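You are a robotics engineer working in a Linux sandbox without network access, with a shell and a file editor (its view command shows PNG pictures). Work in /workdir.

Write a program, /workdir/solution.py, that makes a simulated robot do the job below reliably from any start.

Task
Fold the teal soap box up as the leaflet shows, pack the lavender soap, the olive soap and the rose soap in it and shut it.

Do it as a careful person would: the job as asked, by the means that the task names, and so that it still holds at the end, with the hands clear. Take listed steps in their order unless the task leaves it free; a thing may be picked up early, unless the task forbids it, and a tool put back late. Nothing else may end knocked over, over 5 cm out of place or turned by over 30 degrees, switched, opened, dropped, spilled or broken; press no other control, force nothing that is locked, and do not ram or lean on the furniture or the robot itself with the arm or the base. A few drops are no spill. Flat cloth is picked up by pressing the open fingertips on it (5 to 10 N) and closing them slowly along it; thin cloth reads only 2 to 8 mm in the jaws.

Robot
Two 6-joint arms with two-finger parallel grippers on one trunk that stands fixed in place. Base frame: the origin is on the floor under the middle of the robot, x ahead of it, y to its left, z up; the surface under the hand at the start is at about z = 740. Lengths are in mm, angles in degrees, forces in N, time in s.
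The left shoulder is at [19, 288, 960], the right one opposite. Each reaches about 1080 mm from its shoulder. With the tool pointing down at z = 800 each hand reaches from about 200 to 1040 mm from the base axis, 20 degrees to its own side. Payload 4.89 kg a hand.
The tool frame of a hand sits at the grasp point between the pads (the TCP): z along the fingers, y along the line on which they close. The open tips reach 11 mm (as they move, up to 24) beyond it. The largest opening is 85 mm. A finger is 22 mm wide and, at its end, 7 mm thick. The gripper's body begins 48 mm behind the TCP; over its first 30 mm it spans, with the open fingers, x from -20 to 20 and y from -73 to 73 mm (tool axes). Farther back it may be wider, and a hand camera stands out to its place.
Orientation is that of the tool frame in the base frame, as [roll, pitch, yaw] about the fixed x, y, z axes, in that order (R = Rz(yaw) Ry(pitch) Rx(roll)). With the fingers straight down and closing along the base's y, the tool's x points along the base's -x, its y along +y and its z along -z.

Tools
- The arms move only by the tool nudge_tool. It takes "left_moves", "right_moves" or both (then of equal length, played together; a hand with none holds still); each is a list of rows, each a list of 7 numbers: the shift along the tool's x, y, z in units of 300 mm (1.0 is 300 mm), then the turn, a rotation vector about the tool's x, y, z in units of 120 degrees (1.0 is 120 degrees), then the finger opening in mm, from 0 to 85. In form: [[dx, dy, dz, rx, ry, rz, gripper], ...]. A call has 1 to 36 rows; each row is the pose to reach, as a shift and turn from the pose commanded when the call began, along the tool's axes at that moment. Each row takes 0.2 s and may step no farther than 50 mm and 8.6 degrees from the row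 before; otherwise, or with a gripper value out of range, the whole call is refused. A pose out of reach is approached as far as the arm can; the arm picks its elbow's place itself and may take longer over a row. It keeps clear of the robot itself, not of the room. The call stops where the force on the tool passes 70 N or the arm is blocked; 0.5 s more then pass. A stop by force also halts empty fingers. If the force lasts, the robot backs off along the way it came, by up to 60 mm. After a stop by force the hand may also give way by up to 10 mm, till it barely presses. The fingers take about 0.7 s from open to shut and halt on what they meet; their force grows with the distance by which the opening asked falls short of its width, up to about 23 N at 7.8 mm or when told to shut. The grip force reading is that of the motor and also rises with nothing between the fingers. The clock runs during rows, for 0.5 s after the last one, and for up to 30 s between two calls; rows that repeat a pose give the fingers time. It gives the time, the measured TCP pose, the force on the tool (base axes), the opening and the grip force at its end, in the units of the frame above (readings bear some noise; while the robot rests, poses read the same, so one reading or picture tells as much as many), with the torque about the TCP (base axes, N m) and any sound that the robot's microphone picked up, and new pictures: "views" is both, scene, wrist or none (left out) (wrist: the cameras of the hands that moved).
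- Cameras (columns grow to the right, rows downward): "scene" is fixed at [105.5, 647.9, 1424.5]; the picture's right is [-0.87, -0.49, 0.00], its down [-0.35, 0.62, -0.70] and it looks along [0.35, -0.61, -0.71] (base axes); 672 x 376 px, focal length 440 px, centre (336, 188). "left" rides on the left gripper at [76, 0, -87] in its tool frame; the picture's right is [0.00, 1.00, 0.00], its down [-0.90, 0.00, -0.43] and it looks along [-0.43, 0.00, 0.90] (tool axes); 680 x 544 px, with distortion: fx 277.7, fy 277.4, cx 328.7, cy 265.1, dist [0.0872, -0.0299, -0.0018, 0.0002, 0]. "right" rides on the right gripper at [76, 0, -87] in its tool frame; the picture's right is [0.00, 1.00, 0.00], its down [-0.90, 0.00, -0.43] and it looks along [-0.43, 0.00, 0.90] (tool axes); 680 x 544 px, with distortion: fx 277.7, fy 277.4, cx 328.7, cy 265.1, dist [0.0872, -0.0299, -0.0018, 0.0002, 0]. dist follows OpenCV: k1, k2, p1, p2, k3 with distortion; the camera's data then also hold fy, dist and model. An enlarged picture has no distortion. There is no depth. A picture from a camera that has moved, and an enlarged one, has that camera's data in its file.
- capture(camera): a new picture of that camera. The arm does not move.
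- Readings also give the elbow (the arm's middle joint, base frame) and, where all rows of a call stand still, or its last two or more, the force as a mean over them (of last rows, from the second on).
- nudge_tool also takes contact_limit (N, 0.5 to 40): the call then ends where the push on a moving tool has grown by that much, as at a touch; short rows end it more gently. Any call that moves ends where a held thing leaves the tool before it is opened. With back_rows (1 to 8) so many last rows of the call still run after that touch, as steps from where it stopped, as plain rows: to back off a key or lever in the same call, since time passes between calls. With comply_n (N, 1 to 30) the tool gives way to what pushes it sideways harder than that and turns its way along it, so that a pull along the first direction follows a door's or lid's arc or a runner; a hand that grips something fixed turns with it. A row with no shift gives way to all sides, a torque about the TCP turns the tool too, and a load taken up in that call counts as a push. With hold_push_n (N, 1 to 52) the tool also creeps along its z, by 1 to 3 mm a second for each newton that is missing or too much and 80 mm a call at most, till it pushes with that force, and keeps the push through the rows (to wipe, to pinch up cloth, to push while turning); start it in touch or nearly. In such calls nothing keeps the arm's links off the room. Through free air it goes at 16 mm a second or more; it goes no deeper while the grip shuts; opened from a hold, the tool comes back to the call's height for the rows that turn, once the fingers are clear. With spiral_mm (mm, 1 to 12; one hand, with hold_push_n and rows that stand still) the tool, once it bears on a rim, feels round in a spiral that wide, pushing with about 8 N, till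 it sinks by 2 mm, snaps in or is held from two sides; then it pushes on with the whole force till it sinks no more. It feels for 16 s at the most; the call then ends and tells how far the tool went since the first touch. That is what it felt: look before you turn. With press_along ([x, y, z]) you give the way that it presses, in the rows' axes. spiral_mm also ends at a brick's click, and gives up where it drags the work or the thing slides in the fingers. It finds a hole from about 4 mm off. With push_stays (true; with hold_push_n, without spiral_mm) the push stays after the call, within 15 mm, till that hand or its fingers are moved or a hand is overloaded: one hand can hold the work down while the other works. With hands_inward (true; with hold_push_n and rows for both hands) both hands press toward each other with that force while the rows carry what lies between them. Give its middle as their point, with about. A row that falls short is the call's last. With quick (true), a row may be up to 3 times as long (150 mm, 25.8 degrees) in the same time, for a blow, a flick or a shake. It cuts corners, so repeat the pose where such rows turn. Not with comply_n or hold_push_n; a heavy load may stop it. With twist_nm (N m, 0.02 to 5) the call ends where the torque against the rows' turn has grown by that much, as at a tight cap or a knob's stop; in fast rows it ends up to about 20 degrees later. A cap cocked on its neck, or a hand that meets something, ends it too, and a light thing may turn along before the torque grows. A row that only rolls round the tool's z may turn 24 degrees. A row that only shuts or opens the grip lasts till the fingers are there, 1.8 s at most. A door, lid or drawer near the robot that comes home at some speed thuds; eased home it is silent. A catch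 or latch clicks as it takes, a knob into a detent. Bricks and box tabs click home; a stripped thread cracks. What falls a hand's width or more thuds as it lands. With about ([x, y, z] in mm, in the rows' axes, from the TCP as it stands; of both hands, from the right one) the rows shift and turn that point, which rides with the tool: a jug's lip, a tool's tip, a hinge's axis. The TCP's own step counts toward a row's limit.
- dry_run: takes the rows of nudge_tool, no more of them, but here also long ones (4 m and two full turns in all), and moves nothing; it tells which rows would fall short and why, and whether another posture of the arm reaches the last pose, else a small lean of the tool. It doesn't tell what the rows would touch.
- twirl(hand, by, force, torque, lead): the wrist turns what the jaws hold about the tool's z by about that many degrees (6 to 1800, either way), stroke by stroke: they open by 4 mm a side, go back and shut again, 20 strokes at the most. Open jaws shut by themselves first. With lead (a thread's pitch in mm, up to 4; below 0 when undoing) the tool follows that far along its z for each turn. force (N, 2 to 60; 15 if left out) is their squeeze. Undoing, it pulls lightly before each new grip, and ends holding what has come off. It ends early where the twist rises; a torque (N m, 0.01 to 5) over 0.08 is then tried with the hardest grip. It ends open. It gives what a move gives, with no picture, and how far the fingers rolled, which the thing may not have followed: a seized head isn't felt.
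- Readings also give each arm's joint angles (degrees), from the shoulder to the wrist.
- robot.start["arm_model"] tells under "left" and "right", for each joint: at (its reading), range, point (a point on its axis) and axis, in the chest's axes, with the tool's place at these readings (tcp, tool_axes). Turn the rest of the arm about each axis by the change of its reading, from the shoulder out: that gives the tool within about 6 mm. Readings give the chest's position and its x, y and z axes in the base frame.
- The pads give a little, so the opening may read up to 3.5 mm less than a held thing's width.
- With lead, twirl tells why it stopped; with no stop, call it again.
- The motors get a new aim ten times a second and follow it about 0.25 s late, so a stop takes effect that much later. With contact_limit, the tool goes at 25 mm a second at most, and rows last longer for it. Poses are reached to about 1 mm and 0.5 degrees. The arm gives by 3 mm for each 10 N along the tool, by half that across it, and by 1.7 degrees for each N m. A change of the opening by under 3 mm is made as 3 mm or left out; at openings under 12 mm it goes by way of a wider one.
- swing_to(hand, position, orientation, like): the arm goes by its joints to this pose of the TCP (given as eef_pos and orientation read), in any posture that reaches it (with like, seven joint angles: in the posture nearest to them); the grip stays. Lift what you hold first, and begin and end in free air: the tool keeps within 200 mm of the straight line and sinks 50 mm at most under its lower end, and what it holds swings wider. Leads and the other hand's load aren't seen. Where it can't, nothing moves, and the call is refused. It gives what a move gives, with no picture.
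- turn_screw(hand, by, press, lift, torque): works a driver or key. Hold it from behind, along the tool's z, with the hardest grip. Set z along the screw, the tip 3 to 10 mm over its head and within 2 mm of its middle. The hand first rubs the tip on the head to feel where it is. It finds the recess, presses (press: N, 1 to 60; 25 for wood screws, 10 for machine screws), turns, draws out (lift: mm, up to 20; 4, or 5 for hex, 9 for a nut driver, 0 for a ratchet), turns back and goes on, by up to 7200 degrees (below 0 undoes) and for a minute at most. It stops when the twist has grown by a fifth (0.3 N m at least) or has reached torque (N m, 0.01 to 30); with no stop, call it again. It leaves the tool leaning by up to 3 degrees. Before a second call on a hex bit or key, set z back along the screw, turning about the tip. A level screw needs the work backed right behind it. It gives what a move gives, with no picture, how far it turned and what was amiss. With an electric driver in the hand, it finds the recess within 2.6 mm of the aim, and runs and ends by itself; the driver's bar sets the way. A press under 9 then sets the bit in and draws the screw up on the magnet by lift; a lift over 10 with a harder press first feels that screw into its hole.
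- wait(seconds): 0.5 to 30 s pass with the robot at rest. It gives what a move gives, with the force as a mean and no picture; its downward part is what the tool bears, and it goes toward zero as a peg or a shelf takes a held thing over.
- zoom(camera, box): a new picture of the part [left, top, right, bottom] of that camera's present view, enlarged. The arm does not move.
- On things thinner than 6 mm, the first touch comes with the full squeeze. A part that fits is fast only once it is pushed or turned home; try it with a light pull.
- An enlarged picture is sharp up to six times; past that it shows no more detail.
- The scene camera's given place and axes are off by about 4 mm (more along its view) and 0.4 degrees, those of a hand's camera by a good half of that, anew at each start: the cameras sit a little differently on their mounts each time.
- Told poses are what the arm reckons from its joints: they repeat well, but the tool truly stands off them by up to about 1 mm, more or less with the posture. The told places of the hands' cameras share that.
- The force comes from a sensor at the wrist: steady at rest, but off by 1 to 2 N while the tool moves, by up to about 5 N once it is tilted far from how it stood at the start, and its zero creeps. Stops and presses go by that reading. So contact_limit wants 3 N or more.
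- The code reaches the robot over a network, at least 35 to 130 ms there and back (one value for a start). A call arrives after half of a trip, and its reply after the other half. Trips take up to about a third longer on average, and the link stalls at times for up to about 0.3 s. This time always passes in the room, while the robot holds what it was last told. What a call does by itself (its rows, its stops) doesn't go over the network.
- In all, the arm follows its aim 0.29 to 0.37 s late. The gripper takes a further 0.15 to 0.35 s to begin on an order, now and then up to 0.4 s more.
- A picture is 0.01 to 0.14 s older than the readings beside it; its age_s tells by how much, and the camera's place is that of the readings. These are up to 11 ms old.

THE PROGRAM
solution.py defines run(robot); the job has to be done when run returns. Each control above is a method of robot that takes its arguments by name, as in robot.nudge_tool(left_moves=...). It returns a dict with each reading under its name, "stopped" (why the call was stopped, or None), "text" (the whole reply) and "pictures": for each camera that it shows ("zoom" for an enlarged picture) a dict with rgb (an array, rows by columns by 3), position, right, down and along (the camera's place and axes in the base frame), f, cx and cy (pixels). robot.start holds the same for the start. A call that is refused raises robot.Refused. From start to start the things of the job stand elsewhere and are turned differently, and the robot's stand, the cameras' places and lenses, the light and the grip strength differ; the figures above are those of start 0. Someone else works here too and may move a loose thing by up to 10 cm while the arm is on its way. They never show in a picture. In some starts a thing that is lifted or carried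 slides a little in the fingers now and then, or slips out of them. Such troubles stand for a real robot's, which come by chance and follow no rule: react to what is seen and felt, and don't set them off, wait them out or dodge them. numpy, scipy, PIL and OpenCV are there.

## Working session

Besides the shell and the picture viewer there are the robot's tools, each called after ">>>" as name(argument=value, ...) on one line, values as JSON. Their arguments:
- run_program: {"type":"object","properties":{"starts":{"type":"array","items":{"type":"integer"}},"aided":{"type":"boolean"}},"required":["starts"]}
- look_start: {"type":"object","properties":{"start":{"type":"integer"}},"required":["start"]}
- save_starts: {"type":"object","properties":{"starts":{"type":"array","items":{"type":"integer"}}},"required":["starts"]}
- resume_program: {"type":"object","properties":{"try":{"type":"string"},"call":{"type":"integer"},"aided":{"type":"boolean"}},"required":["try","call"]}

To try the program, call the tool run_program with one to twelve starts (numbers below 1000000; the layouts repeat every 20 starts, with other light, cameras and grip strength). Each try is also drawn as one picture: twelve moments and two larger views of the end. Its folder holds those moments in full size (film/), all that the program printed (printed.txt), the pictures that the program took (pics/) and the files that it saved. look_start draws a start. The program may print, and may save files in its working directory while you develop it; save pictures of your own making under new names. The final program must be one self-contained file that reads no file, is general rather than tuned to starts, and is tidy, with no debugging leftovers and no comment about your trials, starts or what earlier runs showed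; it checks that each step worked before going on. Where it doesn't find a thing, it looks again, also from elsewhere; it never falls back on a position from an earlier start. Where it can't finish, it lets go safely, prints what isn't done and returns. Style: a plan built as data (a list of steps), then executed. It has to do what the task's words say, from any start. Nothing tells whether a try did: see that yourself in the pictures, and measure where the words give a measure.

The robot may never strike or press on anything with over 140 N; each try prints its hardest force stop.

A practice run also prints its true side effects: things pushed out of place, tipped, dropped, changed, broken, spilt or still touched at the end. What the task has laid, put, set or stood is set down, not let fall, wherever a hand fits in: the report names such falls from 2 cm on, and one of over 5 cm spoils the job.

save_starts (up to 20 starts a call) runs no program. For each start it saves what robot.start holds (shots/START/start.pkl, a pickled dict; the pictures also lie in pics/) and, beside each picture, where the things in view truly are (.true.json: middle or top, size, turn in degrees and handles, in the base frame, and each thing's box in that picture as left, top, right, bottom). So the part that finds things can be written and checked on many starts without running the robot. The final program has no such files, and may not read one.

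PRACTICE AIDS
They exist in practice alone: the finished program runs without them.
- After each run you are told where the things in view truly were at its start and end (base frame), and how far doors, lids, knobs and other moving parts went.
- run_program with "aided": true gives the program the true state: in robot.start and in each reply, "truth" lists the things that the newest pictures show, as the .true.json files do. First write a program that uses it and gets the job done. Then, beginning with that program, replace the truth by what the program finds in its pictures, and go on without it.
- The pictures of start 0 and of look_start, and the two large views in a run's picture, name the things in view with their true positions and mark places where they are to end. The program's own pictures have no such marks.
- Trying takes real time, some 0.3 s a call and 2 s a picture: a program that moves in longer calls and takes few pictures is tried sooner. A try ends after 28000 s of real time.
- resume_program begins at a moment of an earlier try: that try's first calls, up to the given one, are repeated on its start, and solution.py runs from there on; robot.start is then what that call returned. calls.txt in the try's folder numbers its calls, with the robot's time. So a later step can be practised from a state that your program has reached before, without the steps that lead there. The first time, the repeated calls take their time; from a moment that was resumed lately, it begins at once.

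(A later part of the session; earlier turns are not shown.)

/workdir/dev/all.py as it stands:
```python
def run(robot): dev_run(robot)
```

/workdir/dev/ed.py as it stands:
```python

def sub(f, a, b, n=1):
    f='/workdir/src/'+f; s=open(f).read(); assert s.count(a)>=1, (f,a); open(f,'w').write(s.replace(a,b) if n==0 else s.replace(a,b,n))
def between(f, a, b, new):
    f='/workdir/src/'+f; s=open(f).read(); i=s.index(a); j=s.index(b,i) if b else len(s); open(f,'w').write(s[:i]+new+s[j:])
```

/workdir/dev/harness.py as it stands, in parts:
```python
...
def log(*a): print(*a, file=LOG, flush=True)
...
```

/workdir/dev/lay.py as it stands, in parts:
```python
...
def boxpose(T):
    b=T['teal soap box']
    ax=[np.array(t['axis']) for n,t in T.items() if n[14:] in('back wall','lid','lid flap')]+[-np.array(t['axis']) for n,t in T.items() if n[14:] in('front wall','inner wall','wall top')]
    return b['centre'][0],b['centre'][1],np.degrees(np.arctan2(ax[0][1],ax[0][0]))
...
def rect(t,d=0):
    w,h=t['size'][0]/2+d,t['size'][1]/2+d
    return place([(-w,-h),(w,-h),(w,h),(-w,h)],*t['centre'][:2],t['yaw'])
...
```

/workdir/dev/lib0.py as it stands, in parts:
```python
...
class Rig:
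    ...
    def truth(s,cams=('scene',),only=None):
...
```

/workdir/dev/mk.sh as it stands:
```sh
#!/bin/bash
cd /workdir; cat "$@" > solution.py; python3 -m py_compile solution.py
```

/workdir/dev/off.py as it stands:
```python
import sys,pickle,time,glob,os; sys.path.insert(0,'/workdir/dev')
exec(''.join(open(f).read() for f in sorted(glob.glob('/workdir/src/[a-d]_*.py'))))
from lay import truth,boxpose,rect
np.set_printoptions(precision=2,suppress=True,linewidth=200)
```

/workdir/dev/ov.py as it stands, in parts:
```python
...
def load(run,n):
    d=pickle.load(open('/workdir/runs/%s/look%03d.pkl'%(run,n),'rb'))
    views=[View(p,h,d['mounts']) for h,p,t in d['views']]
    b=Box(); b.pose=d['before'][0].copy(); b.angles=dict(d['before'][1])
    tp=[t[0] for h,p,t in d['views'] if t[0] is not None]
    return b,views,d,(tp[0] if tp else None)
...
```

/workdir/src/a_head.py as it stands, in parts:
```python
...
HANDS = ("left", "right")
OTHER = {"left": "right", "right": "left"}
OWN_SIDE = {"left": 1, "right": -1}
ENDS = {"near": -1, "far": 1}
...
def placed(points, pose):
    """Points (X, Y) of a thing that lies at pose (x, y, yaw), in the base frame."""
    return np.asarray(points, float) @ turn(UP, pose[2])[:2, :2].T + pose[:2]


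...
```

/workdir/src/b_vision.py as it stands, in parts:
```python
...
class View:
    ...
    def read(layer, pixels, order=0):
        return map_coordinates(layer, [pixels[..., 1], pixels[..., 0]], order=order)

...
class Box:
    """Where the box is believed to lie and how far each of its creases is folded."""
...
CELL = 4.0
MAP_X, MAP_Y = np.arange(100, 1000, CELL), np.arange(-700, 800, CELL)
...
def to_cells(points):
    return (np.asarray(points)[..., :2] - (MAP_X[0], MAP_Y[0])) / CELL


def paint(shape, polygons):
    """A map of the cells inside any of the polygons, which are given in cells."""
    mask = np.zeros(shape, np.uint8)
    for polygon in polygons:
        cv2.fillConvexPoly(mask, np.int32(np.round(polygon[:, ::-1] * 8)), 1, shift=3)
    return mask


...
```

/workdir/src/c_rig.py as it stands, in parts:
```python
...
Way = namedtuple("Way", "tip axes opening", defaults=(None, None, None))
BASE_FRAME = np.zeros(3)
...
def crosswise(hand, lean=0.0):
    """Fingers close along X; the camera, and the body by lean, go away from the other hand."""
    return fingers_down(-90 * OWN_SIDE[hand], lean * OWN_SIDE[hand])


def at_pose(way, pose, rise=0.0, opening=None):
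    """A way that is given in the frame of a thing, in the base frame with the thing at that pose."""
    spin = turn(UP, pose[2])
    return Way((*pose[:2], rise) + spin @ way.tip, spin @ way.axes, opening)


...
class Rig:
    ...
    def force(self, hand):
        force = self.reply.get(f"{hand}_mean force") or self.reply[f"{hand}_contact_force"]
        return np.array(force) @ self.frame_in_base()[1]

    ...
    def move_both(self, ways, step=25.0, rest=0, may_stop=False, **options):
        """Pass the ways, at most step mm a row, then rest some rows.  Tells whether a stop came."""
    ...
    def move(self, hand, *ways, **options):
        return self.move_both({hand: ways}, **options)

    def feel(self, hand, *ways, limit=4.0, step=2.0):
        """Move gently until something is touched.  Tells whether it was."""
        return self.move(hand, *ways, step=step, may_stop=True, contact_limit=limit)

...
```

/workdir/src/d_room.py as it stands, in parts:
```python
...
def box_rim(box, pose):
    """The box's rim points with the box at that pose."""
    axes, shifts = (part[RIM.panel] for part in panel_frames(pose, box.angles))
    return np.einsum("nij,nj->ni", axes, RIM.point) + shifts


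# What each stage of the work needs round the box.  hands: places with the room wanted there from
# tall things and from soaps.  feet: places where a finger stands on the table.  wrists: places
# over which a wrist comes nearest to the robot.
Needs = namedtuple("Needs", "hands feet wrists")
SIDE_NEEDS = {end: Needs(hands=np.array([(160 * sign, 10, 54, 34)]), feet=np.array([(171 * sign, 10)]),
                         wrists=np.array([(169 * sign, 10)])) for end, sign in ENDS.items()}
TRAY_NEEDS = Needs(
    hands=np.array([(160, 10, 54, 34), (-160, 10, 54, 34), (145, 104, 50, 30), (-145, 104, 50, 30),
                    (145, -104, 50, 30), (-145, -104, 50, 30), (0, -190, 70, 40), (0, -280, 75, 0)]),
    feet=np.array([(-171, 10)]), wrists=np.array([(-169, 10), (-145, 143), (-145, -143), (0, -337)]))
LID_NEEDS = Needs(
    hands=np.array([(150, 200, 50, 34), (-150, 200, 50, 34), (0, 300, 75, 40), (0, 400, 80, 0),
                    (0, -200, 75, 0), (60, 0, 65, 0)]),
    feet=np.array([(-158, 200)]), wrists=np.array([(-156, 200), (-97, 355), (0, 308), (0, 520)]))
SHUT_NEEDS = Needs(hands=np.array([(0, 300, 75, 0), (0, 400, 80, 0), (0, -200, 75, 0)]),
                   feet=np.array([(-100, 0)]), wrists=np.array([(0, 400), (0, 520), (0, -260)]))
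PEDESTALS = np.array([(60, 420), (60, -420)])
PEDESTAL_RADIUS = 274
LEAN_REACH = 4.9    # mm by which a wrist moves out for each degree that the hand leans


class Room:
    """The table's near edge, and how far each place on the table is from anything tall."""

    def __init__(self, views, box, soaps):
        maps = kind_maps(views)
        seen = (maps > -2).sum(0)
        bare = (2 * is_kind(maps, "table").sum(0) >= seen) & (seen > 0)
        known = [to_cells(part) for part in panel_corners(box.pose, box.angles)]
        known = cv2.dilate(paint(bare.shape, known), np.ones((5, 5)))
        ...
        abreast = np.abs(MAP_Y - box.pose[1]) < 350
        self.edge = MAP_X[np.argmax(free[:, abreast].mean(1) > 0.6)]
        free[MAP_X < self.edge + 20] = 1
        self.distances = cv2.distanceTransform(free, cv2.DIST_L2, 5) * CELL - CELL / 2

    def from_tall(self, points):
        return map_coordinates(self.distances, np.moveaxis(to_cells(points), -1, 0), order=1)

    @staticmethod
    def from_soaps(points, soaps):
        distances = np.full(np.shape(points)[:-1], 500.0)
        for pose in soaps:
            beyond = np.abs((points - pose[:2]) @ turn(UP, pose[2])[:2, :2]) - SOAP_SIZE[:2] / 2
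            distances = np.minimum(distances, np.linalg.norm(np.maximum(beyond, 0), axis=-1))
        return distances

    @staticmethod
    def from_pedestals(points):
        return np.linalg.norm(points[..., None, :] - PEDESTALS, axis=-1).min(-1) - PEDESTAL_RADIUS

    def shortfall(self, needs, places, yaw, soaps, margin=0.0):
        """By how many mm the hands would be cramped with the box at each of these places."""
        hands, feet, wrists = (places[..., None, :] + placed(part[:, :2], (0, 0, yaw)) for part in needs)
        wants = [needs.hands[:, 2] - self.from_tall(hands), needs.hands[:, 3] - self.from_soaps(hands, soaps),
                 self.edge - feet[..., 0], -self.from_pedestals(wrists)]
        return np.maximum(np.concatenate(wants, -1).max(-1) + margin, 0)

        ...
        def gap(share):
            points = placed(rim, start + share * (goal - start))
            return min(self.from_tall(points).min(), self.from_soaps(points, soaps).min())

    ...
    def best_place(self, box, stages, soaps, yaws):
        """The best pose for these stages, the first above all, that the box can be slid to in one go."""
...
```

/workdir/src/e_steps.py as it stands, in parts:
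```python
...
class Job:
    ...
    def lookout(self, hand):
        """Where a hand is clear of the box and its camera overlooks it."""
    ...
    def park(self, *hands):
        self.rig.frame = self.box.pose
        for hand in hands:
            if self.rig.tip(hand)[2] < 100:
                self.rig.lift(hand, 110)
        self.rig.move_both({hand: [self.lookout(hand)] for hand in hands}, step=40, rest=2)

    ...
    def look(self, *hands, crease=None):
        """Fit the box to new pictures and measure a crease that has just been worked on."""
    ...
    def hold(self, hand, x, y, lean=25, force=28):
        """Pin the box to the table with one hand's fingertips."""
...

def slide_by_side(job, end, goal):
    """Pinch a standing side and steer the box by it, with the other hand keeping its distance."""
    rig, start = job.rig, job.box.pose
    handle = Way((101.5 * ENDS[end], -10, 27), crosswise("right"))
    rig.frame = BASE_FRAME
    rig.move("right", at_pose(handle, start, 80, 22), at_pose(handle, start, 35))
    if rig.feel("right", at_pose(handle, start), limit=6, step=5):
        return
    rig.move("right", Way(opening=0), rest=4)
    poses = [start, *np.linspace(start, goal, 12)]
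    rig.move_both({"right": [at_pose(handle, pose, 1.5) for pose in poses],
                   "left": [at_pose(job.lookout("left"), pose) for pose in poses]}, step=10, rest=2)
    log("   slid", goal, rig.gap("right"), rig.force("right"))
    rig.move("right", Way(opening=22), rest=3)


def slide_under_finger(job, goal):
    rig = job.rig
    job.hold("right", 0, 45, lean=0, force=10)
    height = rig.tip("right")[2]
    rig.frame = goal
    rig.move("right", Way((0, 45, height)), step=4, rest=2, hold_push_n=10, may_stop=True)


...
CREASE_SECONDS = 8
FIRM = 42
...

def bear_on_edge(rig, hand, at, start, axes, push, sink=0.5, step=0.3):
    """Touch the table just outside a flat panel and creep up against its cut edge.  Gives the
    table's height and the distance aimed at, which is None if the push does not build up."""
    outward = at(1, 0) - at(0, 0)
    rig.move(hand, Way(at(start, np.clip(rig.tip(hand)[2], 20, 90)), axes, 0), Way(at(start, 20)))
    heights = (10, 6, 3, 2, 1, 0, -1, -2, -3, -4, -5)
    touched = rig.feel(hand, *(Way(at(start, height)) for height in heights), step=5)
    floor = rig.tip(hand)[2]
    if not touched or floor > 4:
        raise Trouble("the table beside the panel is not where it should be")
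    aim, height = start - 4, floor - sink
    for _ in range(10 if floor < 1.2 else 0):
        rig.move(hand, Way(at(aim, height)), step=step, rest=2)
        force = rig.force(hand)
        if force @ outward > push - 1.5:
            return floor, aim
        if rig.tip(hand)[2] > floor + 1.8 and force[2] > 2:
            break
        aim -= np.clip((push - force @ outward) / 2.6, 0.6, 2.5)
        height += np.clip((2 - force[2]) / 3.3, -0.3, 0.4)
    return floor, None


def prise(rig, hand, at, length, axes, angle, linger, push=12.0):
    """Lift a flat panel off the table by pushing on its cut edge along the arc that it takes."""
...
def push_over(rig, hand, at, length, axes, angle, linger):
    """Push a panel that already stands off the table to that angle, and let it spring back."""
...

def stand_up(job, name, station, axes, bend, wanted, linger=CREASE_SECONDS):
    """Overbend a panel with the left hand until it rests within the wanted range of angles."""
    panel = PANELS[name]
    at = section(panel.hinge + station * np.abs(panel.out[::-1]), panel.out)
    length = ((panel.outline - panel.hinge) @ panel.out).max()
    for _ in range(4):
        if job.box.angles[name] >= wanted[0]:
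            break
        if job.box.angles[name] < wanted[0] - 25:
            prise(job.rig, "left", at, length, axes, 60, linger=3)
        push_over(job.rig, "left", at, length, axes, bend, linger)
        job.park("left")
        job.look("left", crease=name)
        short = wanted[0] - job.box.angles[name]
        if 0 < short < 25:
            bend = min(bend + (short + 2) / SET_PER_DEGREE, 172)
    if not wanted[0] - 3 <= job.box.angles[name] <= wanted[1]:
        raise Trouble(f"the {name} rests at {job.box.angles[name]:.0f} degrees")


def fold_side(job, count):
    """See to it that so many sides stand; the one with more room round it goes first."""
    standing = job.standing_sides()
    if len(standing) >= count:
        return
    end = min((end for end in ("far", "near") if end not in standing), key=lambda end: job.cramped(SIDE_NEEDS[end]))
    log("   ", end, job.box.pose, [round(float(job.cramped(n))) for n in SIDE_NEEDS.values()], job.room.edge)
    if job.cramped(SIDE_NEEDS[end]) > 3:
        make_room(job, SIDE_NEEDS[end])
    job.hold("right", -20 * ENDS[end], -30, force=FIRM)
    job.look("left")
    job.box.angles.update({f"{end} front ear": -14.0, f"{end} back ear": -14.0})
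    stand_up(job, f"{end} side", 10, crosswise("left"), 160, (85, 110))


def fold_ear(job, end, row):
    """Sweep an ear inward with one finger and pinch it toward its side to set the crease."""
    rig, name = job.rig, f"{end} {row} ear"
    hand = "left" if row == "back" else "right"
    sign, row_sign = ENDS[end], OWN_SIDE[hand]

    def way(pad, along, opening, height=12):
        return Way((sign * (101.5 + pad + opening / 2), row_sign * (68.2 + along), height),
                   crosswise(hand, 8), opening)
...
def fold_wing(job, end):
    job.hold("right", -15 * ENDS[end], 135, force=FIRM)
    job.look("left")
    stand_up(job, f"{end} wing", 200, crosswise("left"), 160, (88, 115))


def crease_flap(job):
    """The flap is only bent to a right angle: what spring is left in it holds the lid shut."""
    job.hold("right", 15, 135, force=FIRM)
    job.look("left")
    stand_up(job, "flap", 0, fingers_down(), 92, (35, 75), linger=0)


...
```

```bash
cd /workdir
cat > /tmp/ed4.py <<'E'
exec(open('/workdir/dev/ed.py').read())
between('d_room.py','# What each stage','class Room:','''# What each stage of the work needs round the box.  hands: places with the room wanted there from
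# tall things and from soaps.  feet: places where a finger stands on the table.  wrists: places
# where a wrist comes nearest to the robot, with the reach wanted there beyond the least.  A tightly
# folded arm can wedge its fingertips on the table, hence the extra reach where they touch it.
Needs = namedtuple("Needs", "hands feet wrists")
SIDE_NEEDS = {end: Needs(hands=[(160 * sign, 10, 54, 34)], feet=[(162 * sign, 0)], wrists=[(169 * sign, 0, 0)])
              for end, sign in ENDS.items()}
TRAY_NEEDS = Needs(
    hands=[(160, 10, 54, 34), (-160, 10, 54, 34), (145, 104, 50, 30), (-145, 104, 50, 30),
           (145, -104, 50, 30), (-145, -104, 50, 30), (0, -190, 70, 40), (0, -280, 75, 0)],
    feet=[(-166, 0)], wrists=[(-169, 0, 0), (-145, 143, 0), (-145, -143, 0), (0, -176, 100), (0, -337, 0)])
LID_NEEDS = Needs(
    hands=[(150, 200, 50, 34), (-150, 200, 50, 34), (0, 300, 75, 40), (0, 400, 80, 0), (0, -200, 75, 0),
           (60, 0, 65, 0)],
    feet=[(-154, 200)], wrists=[(-143, 200, 80), (0, 296, 80), (-97, 355, 0), (0, 520, 0)])
SHUT_NEEDS = Needs(hands=[(0, 300, 75, 0), (0, 400, 80, 0), (0, -200, 75, 0)],
                   feet=[(-100, 0)], wrists=[(0, 400, 0), (0, 520, 0), (0, -260, 0)])
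PEDESTALS = np.array([(60, 420), (60, -420)])
PEDESTAL_RADIUS = 274
LEAN_REACH = 4.9    # mm by which a wrist moves out for each degree that the hand leans


''')
between('d_room.py','''        hands, feet, wrists = (places''','''        return np.maximum(np.concatenate(wants''','''        needs = Needs(*map(np.array, needs))
        hands, feet, wrists = (places[..., None, :] + placed(part[:, :2], (0, 0, yaw)) for part in needs)
        wants = [needs.hands[:, 2] - self.from_tall(hands), needs.hands[:, 3] - self.from_soaps(hands, soaps),
                 self.edge - feet[..., 0], needs.wrists[:, 2] - self.from_pedestals(wrists)]
''')
sub('e_steps.py','''def stand_up(job, name, station, axes, bend, wanted, linger=CREASE_SECONDS):
    """Overbend a panel with the left hand until''','''def stand_up(job, hand, name, station, axes, bend, wanted, linger=CREASE_SECONDS):
    """Overbend a panel until''')
sub('e_steps.py','''            prise(job.rig, "left", at, length, axes, 60, linger=3)
        push_over(job.rig, "left", at, length, axes, bend, linger)
        job.park("left")
        job.look("left", crease=name)''','''            prise(job.rig, hand, at, length, axes, 60, linger=3)
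        push_over(job.rig, hand, at, length, axes, bend, linger)
        job.park(hand)
        job.look(hand, crease=name)''')
between('e_steps.py','''    job.hold("right", -20 * ENDS[end], -30, force=FIRM)''','def fold_ear','''    reaches = np.linalg.norm(placed((155 * ENDS[end], 0), job.box.pose) - PEDESTALS, axis=1)
    hand = "left" if reaches[0] > min(reaches[1], 430) else "right"
    log("   ", hand, reaches)
    job.hold(OTHER[hand], -20 * ENDS[end], -30 * OWN_SIDE[hand], force=FIRM)
    job.look(hand)
    job.box.angles.update({f"{end} front ear": -14.0, f"{end} back ear": -14.0})
    stand_up(job, hand, f"{end} side", 10 * OWN_SIDE[hand], crosswise(hand), 160, (85, 110))


''')
sub('e_steps.py','stand_up(job, f"{end} wing"','stand_up(job, "left", f"{end} wing"')
sub('e_steps.py','stand_up(job, "flap"','stand_up(job, "left", "flap"')
sub('e_steps.py','axes, push, sink=0.5, step=0.3):','axes, push):')
sub('e_steps.py','floor - sink','floor - 0.5')
sub('e_steps.py','step=step, rest=2)\n        force','step=0.5, rest=2)\n        force')
E
python3 /tmp/ed4.py
cat > dev/rooms.py <<'E'
exec(open('/workdir/dev/off.py').read())
def room_for(s):
    T=truth(s); b=Box(boxpose(T)); 
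    soaps={n:np.array([*t['centre'][:2],t['yaw']]) for n,t in T.items() if n.endswith('soap') and not n.startswith('teal')}
    for f in sorted(glob.glob('/workdir/runs/0[3-9]*_start*/state01.pkl'))[::-1]:
        if int(f.split('start')[1].split('/')[0])%20==s:
            st=pickle.load(open(f,'rb'))
            if st[0].get('room'):
                r=Room.__new__(Room); r.edge,r.distances=st[0]['room'][0],st[0]['room'][1].astype(np.float32); return r,b,st[1],'run'
    r=Room.__new__(Room); r.edge=min(box_rim(b,b.pose)[:,0].min()+40,345); free=np.ones((len(MAP_X),len(MAP_Y)),np.uint8)
    if 'box leaflet' in T: free[paint(free.shape,[to_cells(rect(T['box leaflet']))])>0]=0
    else: free[MAP_X>b.pose[0]+270]=0
    r.distances=cv2.distanceTransform(free,cv2.DIST_L2,5)*CELL; return r,b,soaps,'guess'
if __name__=='__main__':
  for s in range(20):
    r,b,soaps,src=room_for(s); S=list(soaps.values()); out=[]
    cr=lambda n,p:r.shortfall(n,p[:2],p[2],S)
    end=min(('far','near'),key=lambda e:cr(SIDE_NEEDS[e],b.pose)); b.angles.update({end+' side':87,end+' front ear':-14,end+' back ear':-14})
    t=time.time(); out.append('%s %d'%(end,cr(SIDE_NEEDS[end],b.pose)))
    for stages in ((TRAY_NEEDS,LID_NEEDS),(LID_NEEDS,)):
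        aw=lambda p:sum(r.shortfall(n,p[:2],p[2],S,6)*w for n,w in zip(stages,(1,.2)))+.3*max(abs(p[2])-9,0); k=0
        for _ in range(4):
            g=r.best_place(b,stages,S,np.arange(-33,34,3.))
            if aw(b.pose)<=aw(g)+1: break
            b.pose=g; k+=1
        out.append('%dx %s short %d'%(k,b.pose.round(),cr(stages[0],b.pose)))
        b.angles.update({n:89. for n in b.angles if 'side' in n or 'ear' in n or n in('front wall','wall top','inner wall')})
    print(s,src,int(r.edge),' | '.join(out),'shut %d'%cr(SHUT_NEEDS,b.pose),'%.0fs'%(time.time()-t))
E
python3 dev/rooms.py
```

```text
0 run 244 far 0 | 1x [444.  -8. -15.] short 0 | 1x [448. -48.  -6.] short 0 shut 0 1s
1 run 344 far 0 | 1x [588. 160.   0.] short 0 | 0x [588. 160.   0.] short 0 shut 0 1s
2 run 344 far 0 | 1x [580. 168.  -6.] short 0 | 0x [580. 168.  -6.] short 0 shut 0 1s
3 run 292 far 0 | 1x [536.  32.   6.] short 0 | 0x [536.  32.   6.] short 0 shut 0 1s
4 run 240 far 0 | 1x [432. 128. -30.] short 0 | 1x [488. -16.   3.] short 0 shut 0 1s
5 guess 345 far 0 | 1x [544. 136.  -6.] short 0 | 0x [544. 136.  -6.] short 0 shut 0 1s
6 run 292 near 0 | 1x [468. 112. -21.] short 0 | 1x [528.  40.   3.] short 0 shut 0 1s
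7 guess 345 far 0 | 1x [524.  24.   3.] short 0 | 0x [524.  24.   3.] short 0 shut 0 1s
8 run 340 far 0 | 1x [536. 168.  -9.] short 0 | 0x [536. 168.  -9.] short 0 shut 0 1s
9 guess 315 far 0 | 1x [548.  96.   0.] short 0 | 0x [548.  96.   0.] short 0 shut 0 1s
10 run 244 near 0 | 1x [420. -64.   3.] short 0 | 1x [424. -72.   3.] short 0 shut 0 1s
11 run 240 far 0 | 1x [460. 168.   3.] short 0 | 1x [480. 376. -12.] short 0 shut 0 2s
12 guess 345 far 0 | 1x [556. 120.  -3.] short 0 | 0x [556. 120.  -3.] short 0 shut 0 1s
13 run 192 far 0 | 1x [380. 112. -30.] short 0 | 1x [500. 360.  -9.] short 0 shut 0 2s
14 guess 345 far 0 | 0x [576.  82.  -3.] short 0 | 0x [576.  82.  -3.] short 0 shut 0 1s
15 run 244 far 0 | 1x [516. 320.  -9.] short 0 | 0x [516. 320.  -9.] short 0 shut 0 1s
16 guess 345 far 0 | 1x [524. 336.  -6.] short 0 | 0x [524. 336.  -6.] short 0 shut 0 1s
17 run 240 near 0 | 1x [464. 208. -18.] short 0 | 1x [548. 240.  -6.] short 0 shut 0 1s
18 guess 297 far 0 | 1x [448. 224. -21.] short 6 | 1x [520. 264. -12.] short 0 shut 0 1s
19 guess 290 far 0 | 1x [472. 216. -21.] short 0 | 1x [548. 176.  -6.] short 0 shut 0 1s
```

```bash
cd /workdir
cat > /tmp/ed5.py <<'E'
exec(open('/workdir/dev/ed.py').read())
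sub('d_room.py','''PEDESTAL_RADIUS = 274
''','''LEAST_REACH, EASY_REACH, MOST_REACH = 274, 600, 885
''')
sub('d_room.py','''    @staticmethod
    def from_pedestals(points):
        return np.linalg.norm(points[..., None, :] - PEDESTALS, axis=-1).min(-1) - PEDESTAL_RADIUS
''','''    @staticmethod
    def from_pedestals(points):
        return reaches(points).min(-1) - LEAST_REACH
''')
sub('d_room.py','''class Room:''','''def reaches(points):
    """How far the left and the right arm have to reach for these points."""
    return np.linalg.norm(points[..., None, :] - PEDESTALS, axis=-1)


def handier(*points):
    """The hand that gets at all these points with more ease."""
    return HANDS[np.argmin(np.abs(reaches(np.array(points)) - EASY_REACH).max(0))]


class Room:''')
sub('d_room.py','''        wants = [needs''','''        ends = places[..., None, :] + placed([(-85, 0), (85, 0)], (0, 0, yaw))
        wants = [needs''')
sub('d_room.py','''self.from_pedestals(wrists)]''','''self.from_pedestals(wrists),
                 reaches(ends).max(-1) - MOST_REACH]''')
between('e_steps.py','''    reaches = np.linalg.norm(placed((155''','''    job.hold(OTHER[hand], -20 * ENDS''','''    hand = handier(placed((155 * ENDS[end], 0), job.box.pose))
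    log("   ", hand, reaches(placed((155 * ENDS[end], 0), job.box.pose)))
''')
between('e_steps.py','def slide_by_side(','def slide_under_finger','''def slide_by_side(job, end, goal):
    """Pinch a standing side and steer the box by it, with the other hand keeping its distance."""
    rig, start = job.rig, job.box.pose
    hand = handier(*(placed((101.5 * ENDS[end], 0), pose) for pose in (start, goal)))
    handle = Way((101.5 * ENDS[end], -10, 27), crosswise(hand))
    rig.frame = BASE_FRAME
    rig.move(hand, at_pose(handle, start, 60, 22), at_pose(handle, start, 35))
    if rig.feel(hand, at_pose(handle, start), limit=6, step=5):
        return
    rig.move(hand, Way(opening=0), rest=4)
    poses = [start, *np.linspace(start, goal, 12)]
    rig.move_both({hand: [at_pose(handle, pose, 1.5) for pose in poses],
                   OTHER[hand]: [at_pose(job.lookout(OTHER[hand]), pose) for pose in poses]}, step=10, rest=2)
    log("   slid", hand, goal, rig.gap(hand), rig.force(hand))
    rig.move(hand, Way(opening=22), rest=3)


''')
E
python3 /tmp/ed5.py; python3 dev/rooms.py
```

```text
0 run 244 far 0 | 1x [444.  -8. -15.] short 0 | 1x [448. -48.  -6.] short 0 shut 0 2s
1 run 344 far 0 | 1x [588. 160.   0.] short 0 | 0x [588. 160.   0.] short 0 shut 0 1s
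2 run 344 far 0 | 1x [580. 168.  -6.] short 0 | 0x [580. 168.  -6.] short 0 shut 0 1s
3 run 292 far 0 | 1x [532.  32.   6.] short 0 | 0x [532.  32.   6.] short 0 shut 0 1s
4 run 240 far 0 | 1x [432. 128. -30.] short 0 | 1x [488. -16.   3.] short 0 shut 0 1s
5 guess 345 far 0 | 1x [544. 136.  -6.] short 0 | 0x [544. 136.  -6.] short 0 shut 0 1s
6 run 292 near 0 | 1x [468. 112. -21.] short 0 | 1x [528.  40.   3.] short 0 shut 0 2s
7 guess 345 far 0 | 1x [524.  24.   3.] short 0 | 0x [524.  24.   3.] short 0 shut 0 1s
8 run 340 far 0 | 1x [536. 168.  -9.] short 0 | 0x [536. 168.  -9.] short 0 shut 0 1s
9 guess 315 far 0 | 1x [548.  96.   0.] short 0 | 0x [548.  96.   0.] short 0 shut 0 1s
10 run 244 near 0 | 1x [420. -64.   3.] short 0 | 1x [424. -72.   3.] short 0 shut 0 2s
11 run 240 far 0 | 1x [460. 168.   3.] short 0 | 1x [420. 368. -24.] short 0 shut 0 2s
12 guess 345 far 0 | 1x [556. 120.  -3.] short 0 | 0x [556. 120.  -3.] short 0 shut 0 1s
13 run 192 far 0 | 1x [380. 112. -30.] short 0 | 1x [456. 336. -21.] short 0 shut 0 2s
14 guess 345 far 0 | 0x [576.  82.  -3.] short 0 | 0x [576.  82.  -3.] short 0 shut 0 1s
15 run 244 far 0 | 1x [496. 288. -21.] short 0 | 1x [548. 200.  -6.] short 0 shut 0 2s
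16 guess 345 far 0 | 1x [504. 272. -27.] short 0 | 1x [540. 128.  -6.] short 0 shut 0 2s
17 run 240 near 0 | 1x [464. 208. -18.] short 0 | 1x [548. 240.  -6.] short 0 shut 0 2s
18 guess 297 far 0 | 1x [448. 224. -21.] short 6 | 1x [520. 264. -12.] short 0 shut 0 2s
19 guess 290 far 0 | 1x [472. 216. -21.] short 0 | 1x [548. 176.  -6.] short 0 shut 0 2s
```

```bash
cd /workdir && dev/mk.sh src/*.py dev/harness.py dev/all.py && cat > dev/sum.sh <<'E'
#!/bin/bash
# compact summary of a run: only what is out of the ordinary
n=${1:-$(ls /workdir/runs | tail -1 | cut -c1-3)}
for d in /workdir/runs/${n}*; do echo "== $(basename $d)"; python3 - $d/log.txt <<'P'
import sys,re
step='';shown=False
for l in open(sys.argv[1]):
    l=re.sub(r' +',' ',l.rstrip()).replace("'",'').replace('[ ','[')
    if re.match(r'\d+ \w+ t',l): step=l;shown=False;continue
    keep=re.search(r'TROUBLE|stopped|force |text: (?!\[heard: click, click\])|None \[|high|blocked|Error|Traceback|^end|^done|pressed|^ 0 l',l)
    m=re.match(r' arc \[(\S+) (\S+)',l)
    if m and abs(float(m[1]))+abs(float(m[2]))<5: keep=True
    m=re.match(r' L\d+ ([\d.]+)',l)
    if m and float(m[1])<0.75: keep=True
    m=re.match(r' down ([\d.]+)',l)
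    if m and not 3.5<float(m[1])<7: keep=True
    m=re.match(r' (held|carried) ([\d.]+)',l)
    if m and abs(float(m[2])-68)>1: keep=True
    m=re.match(r' tuck gap ([\d.]+)',l)
    if m and float(m[1])>10.5: keep=True
    if keep:
        if not shown and not l.startswith(('end','done')): print(step); shown=True
        print(l[:190])
P
done
E
chmod +x dev/sum.sh
```

```text
(no output)
```

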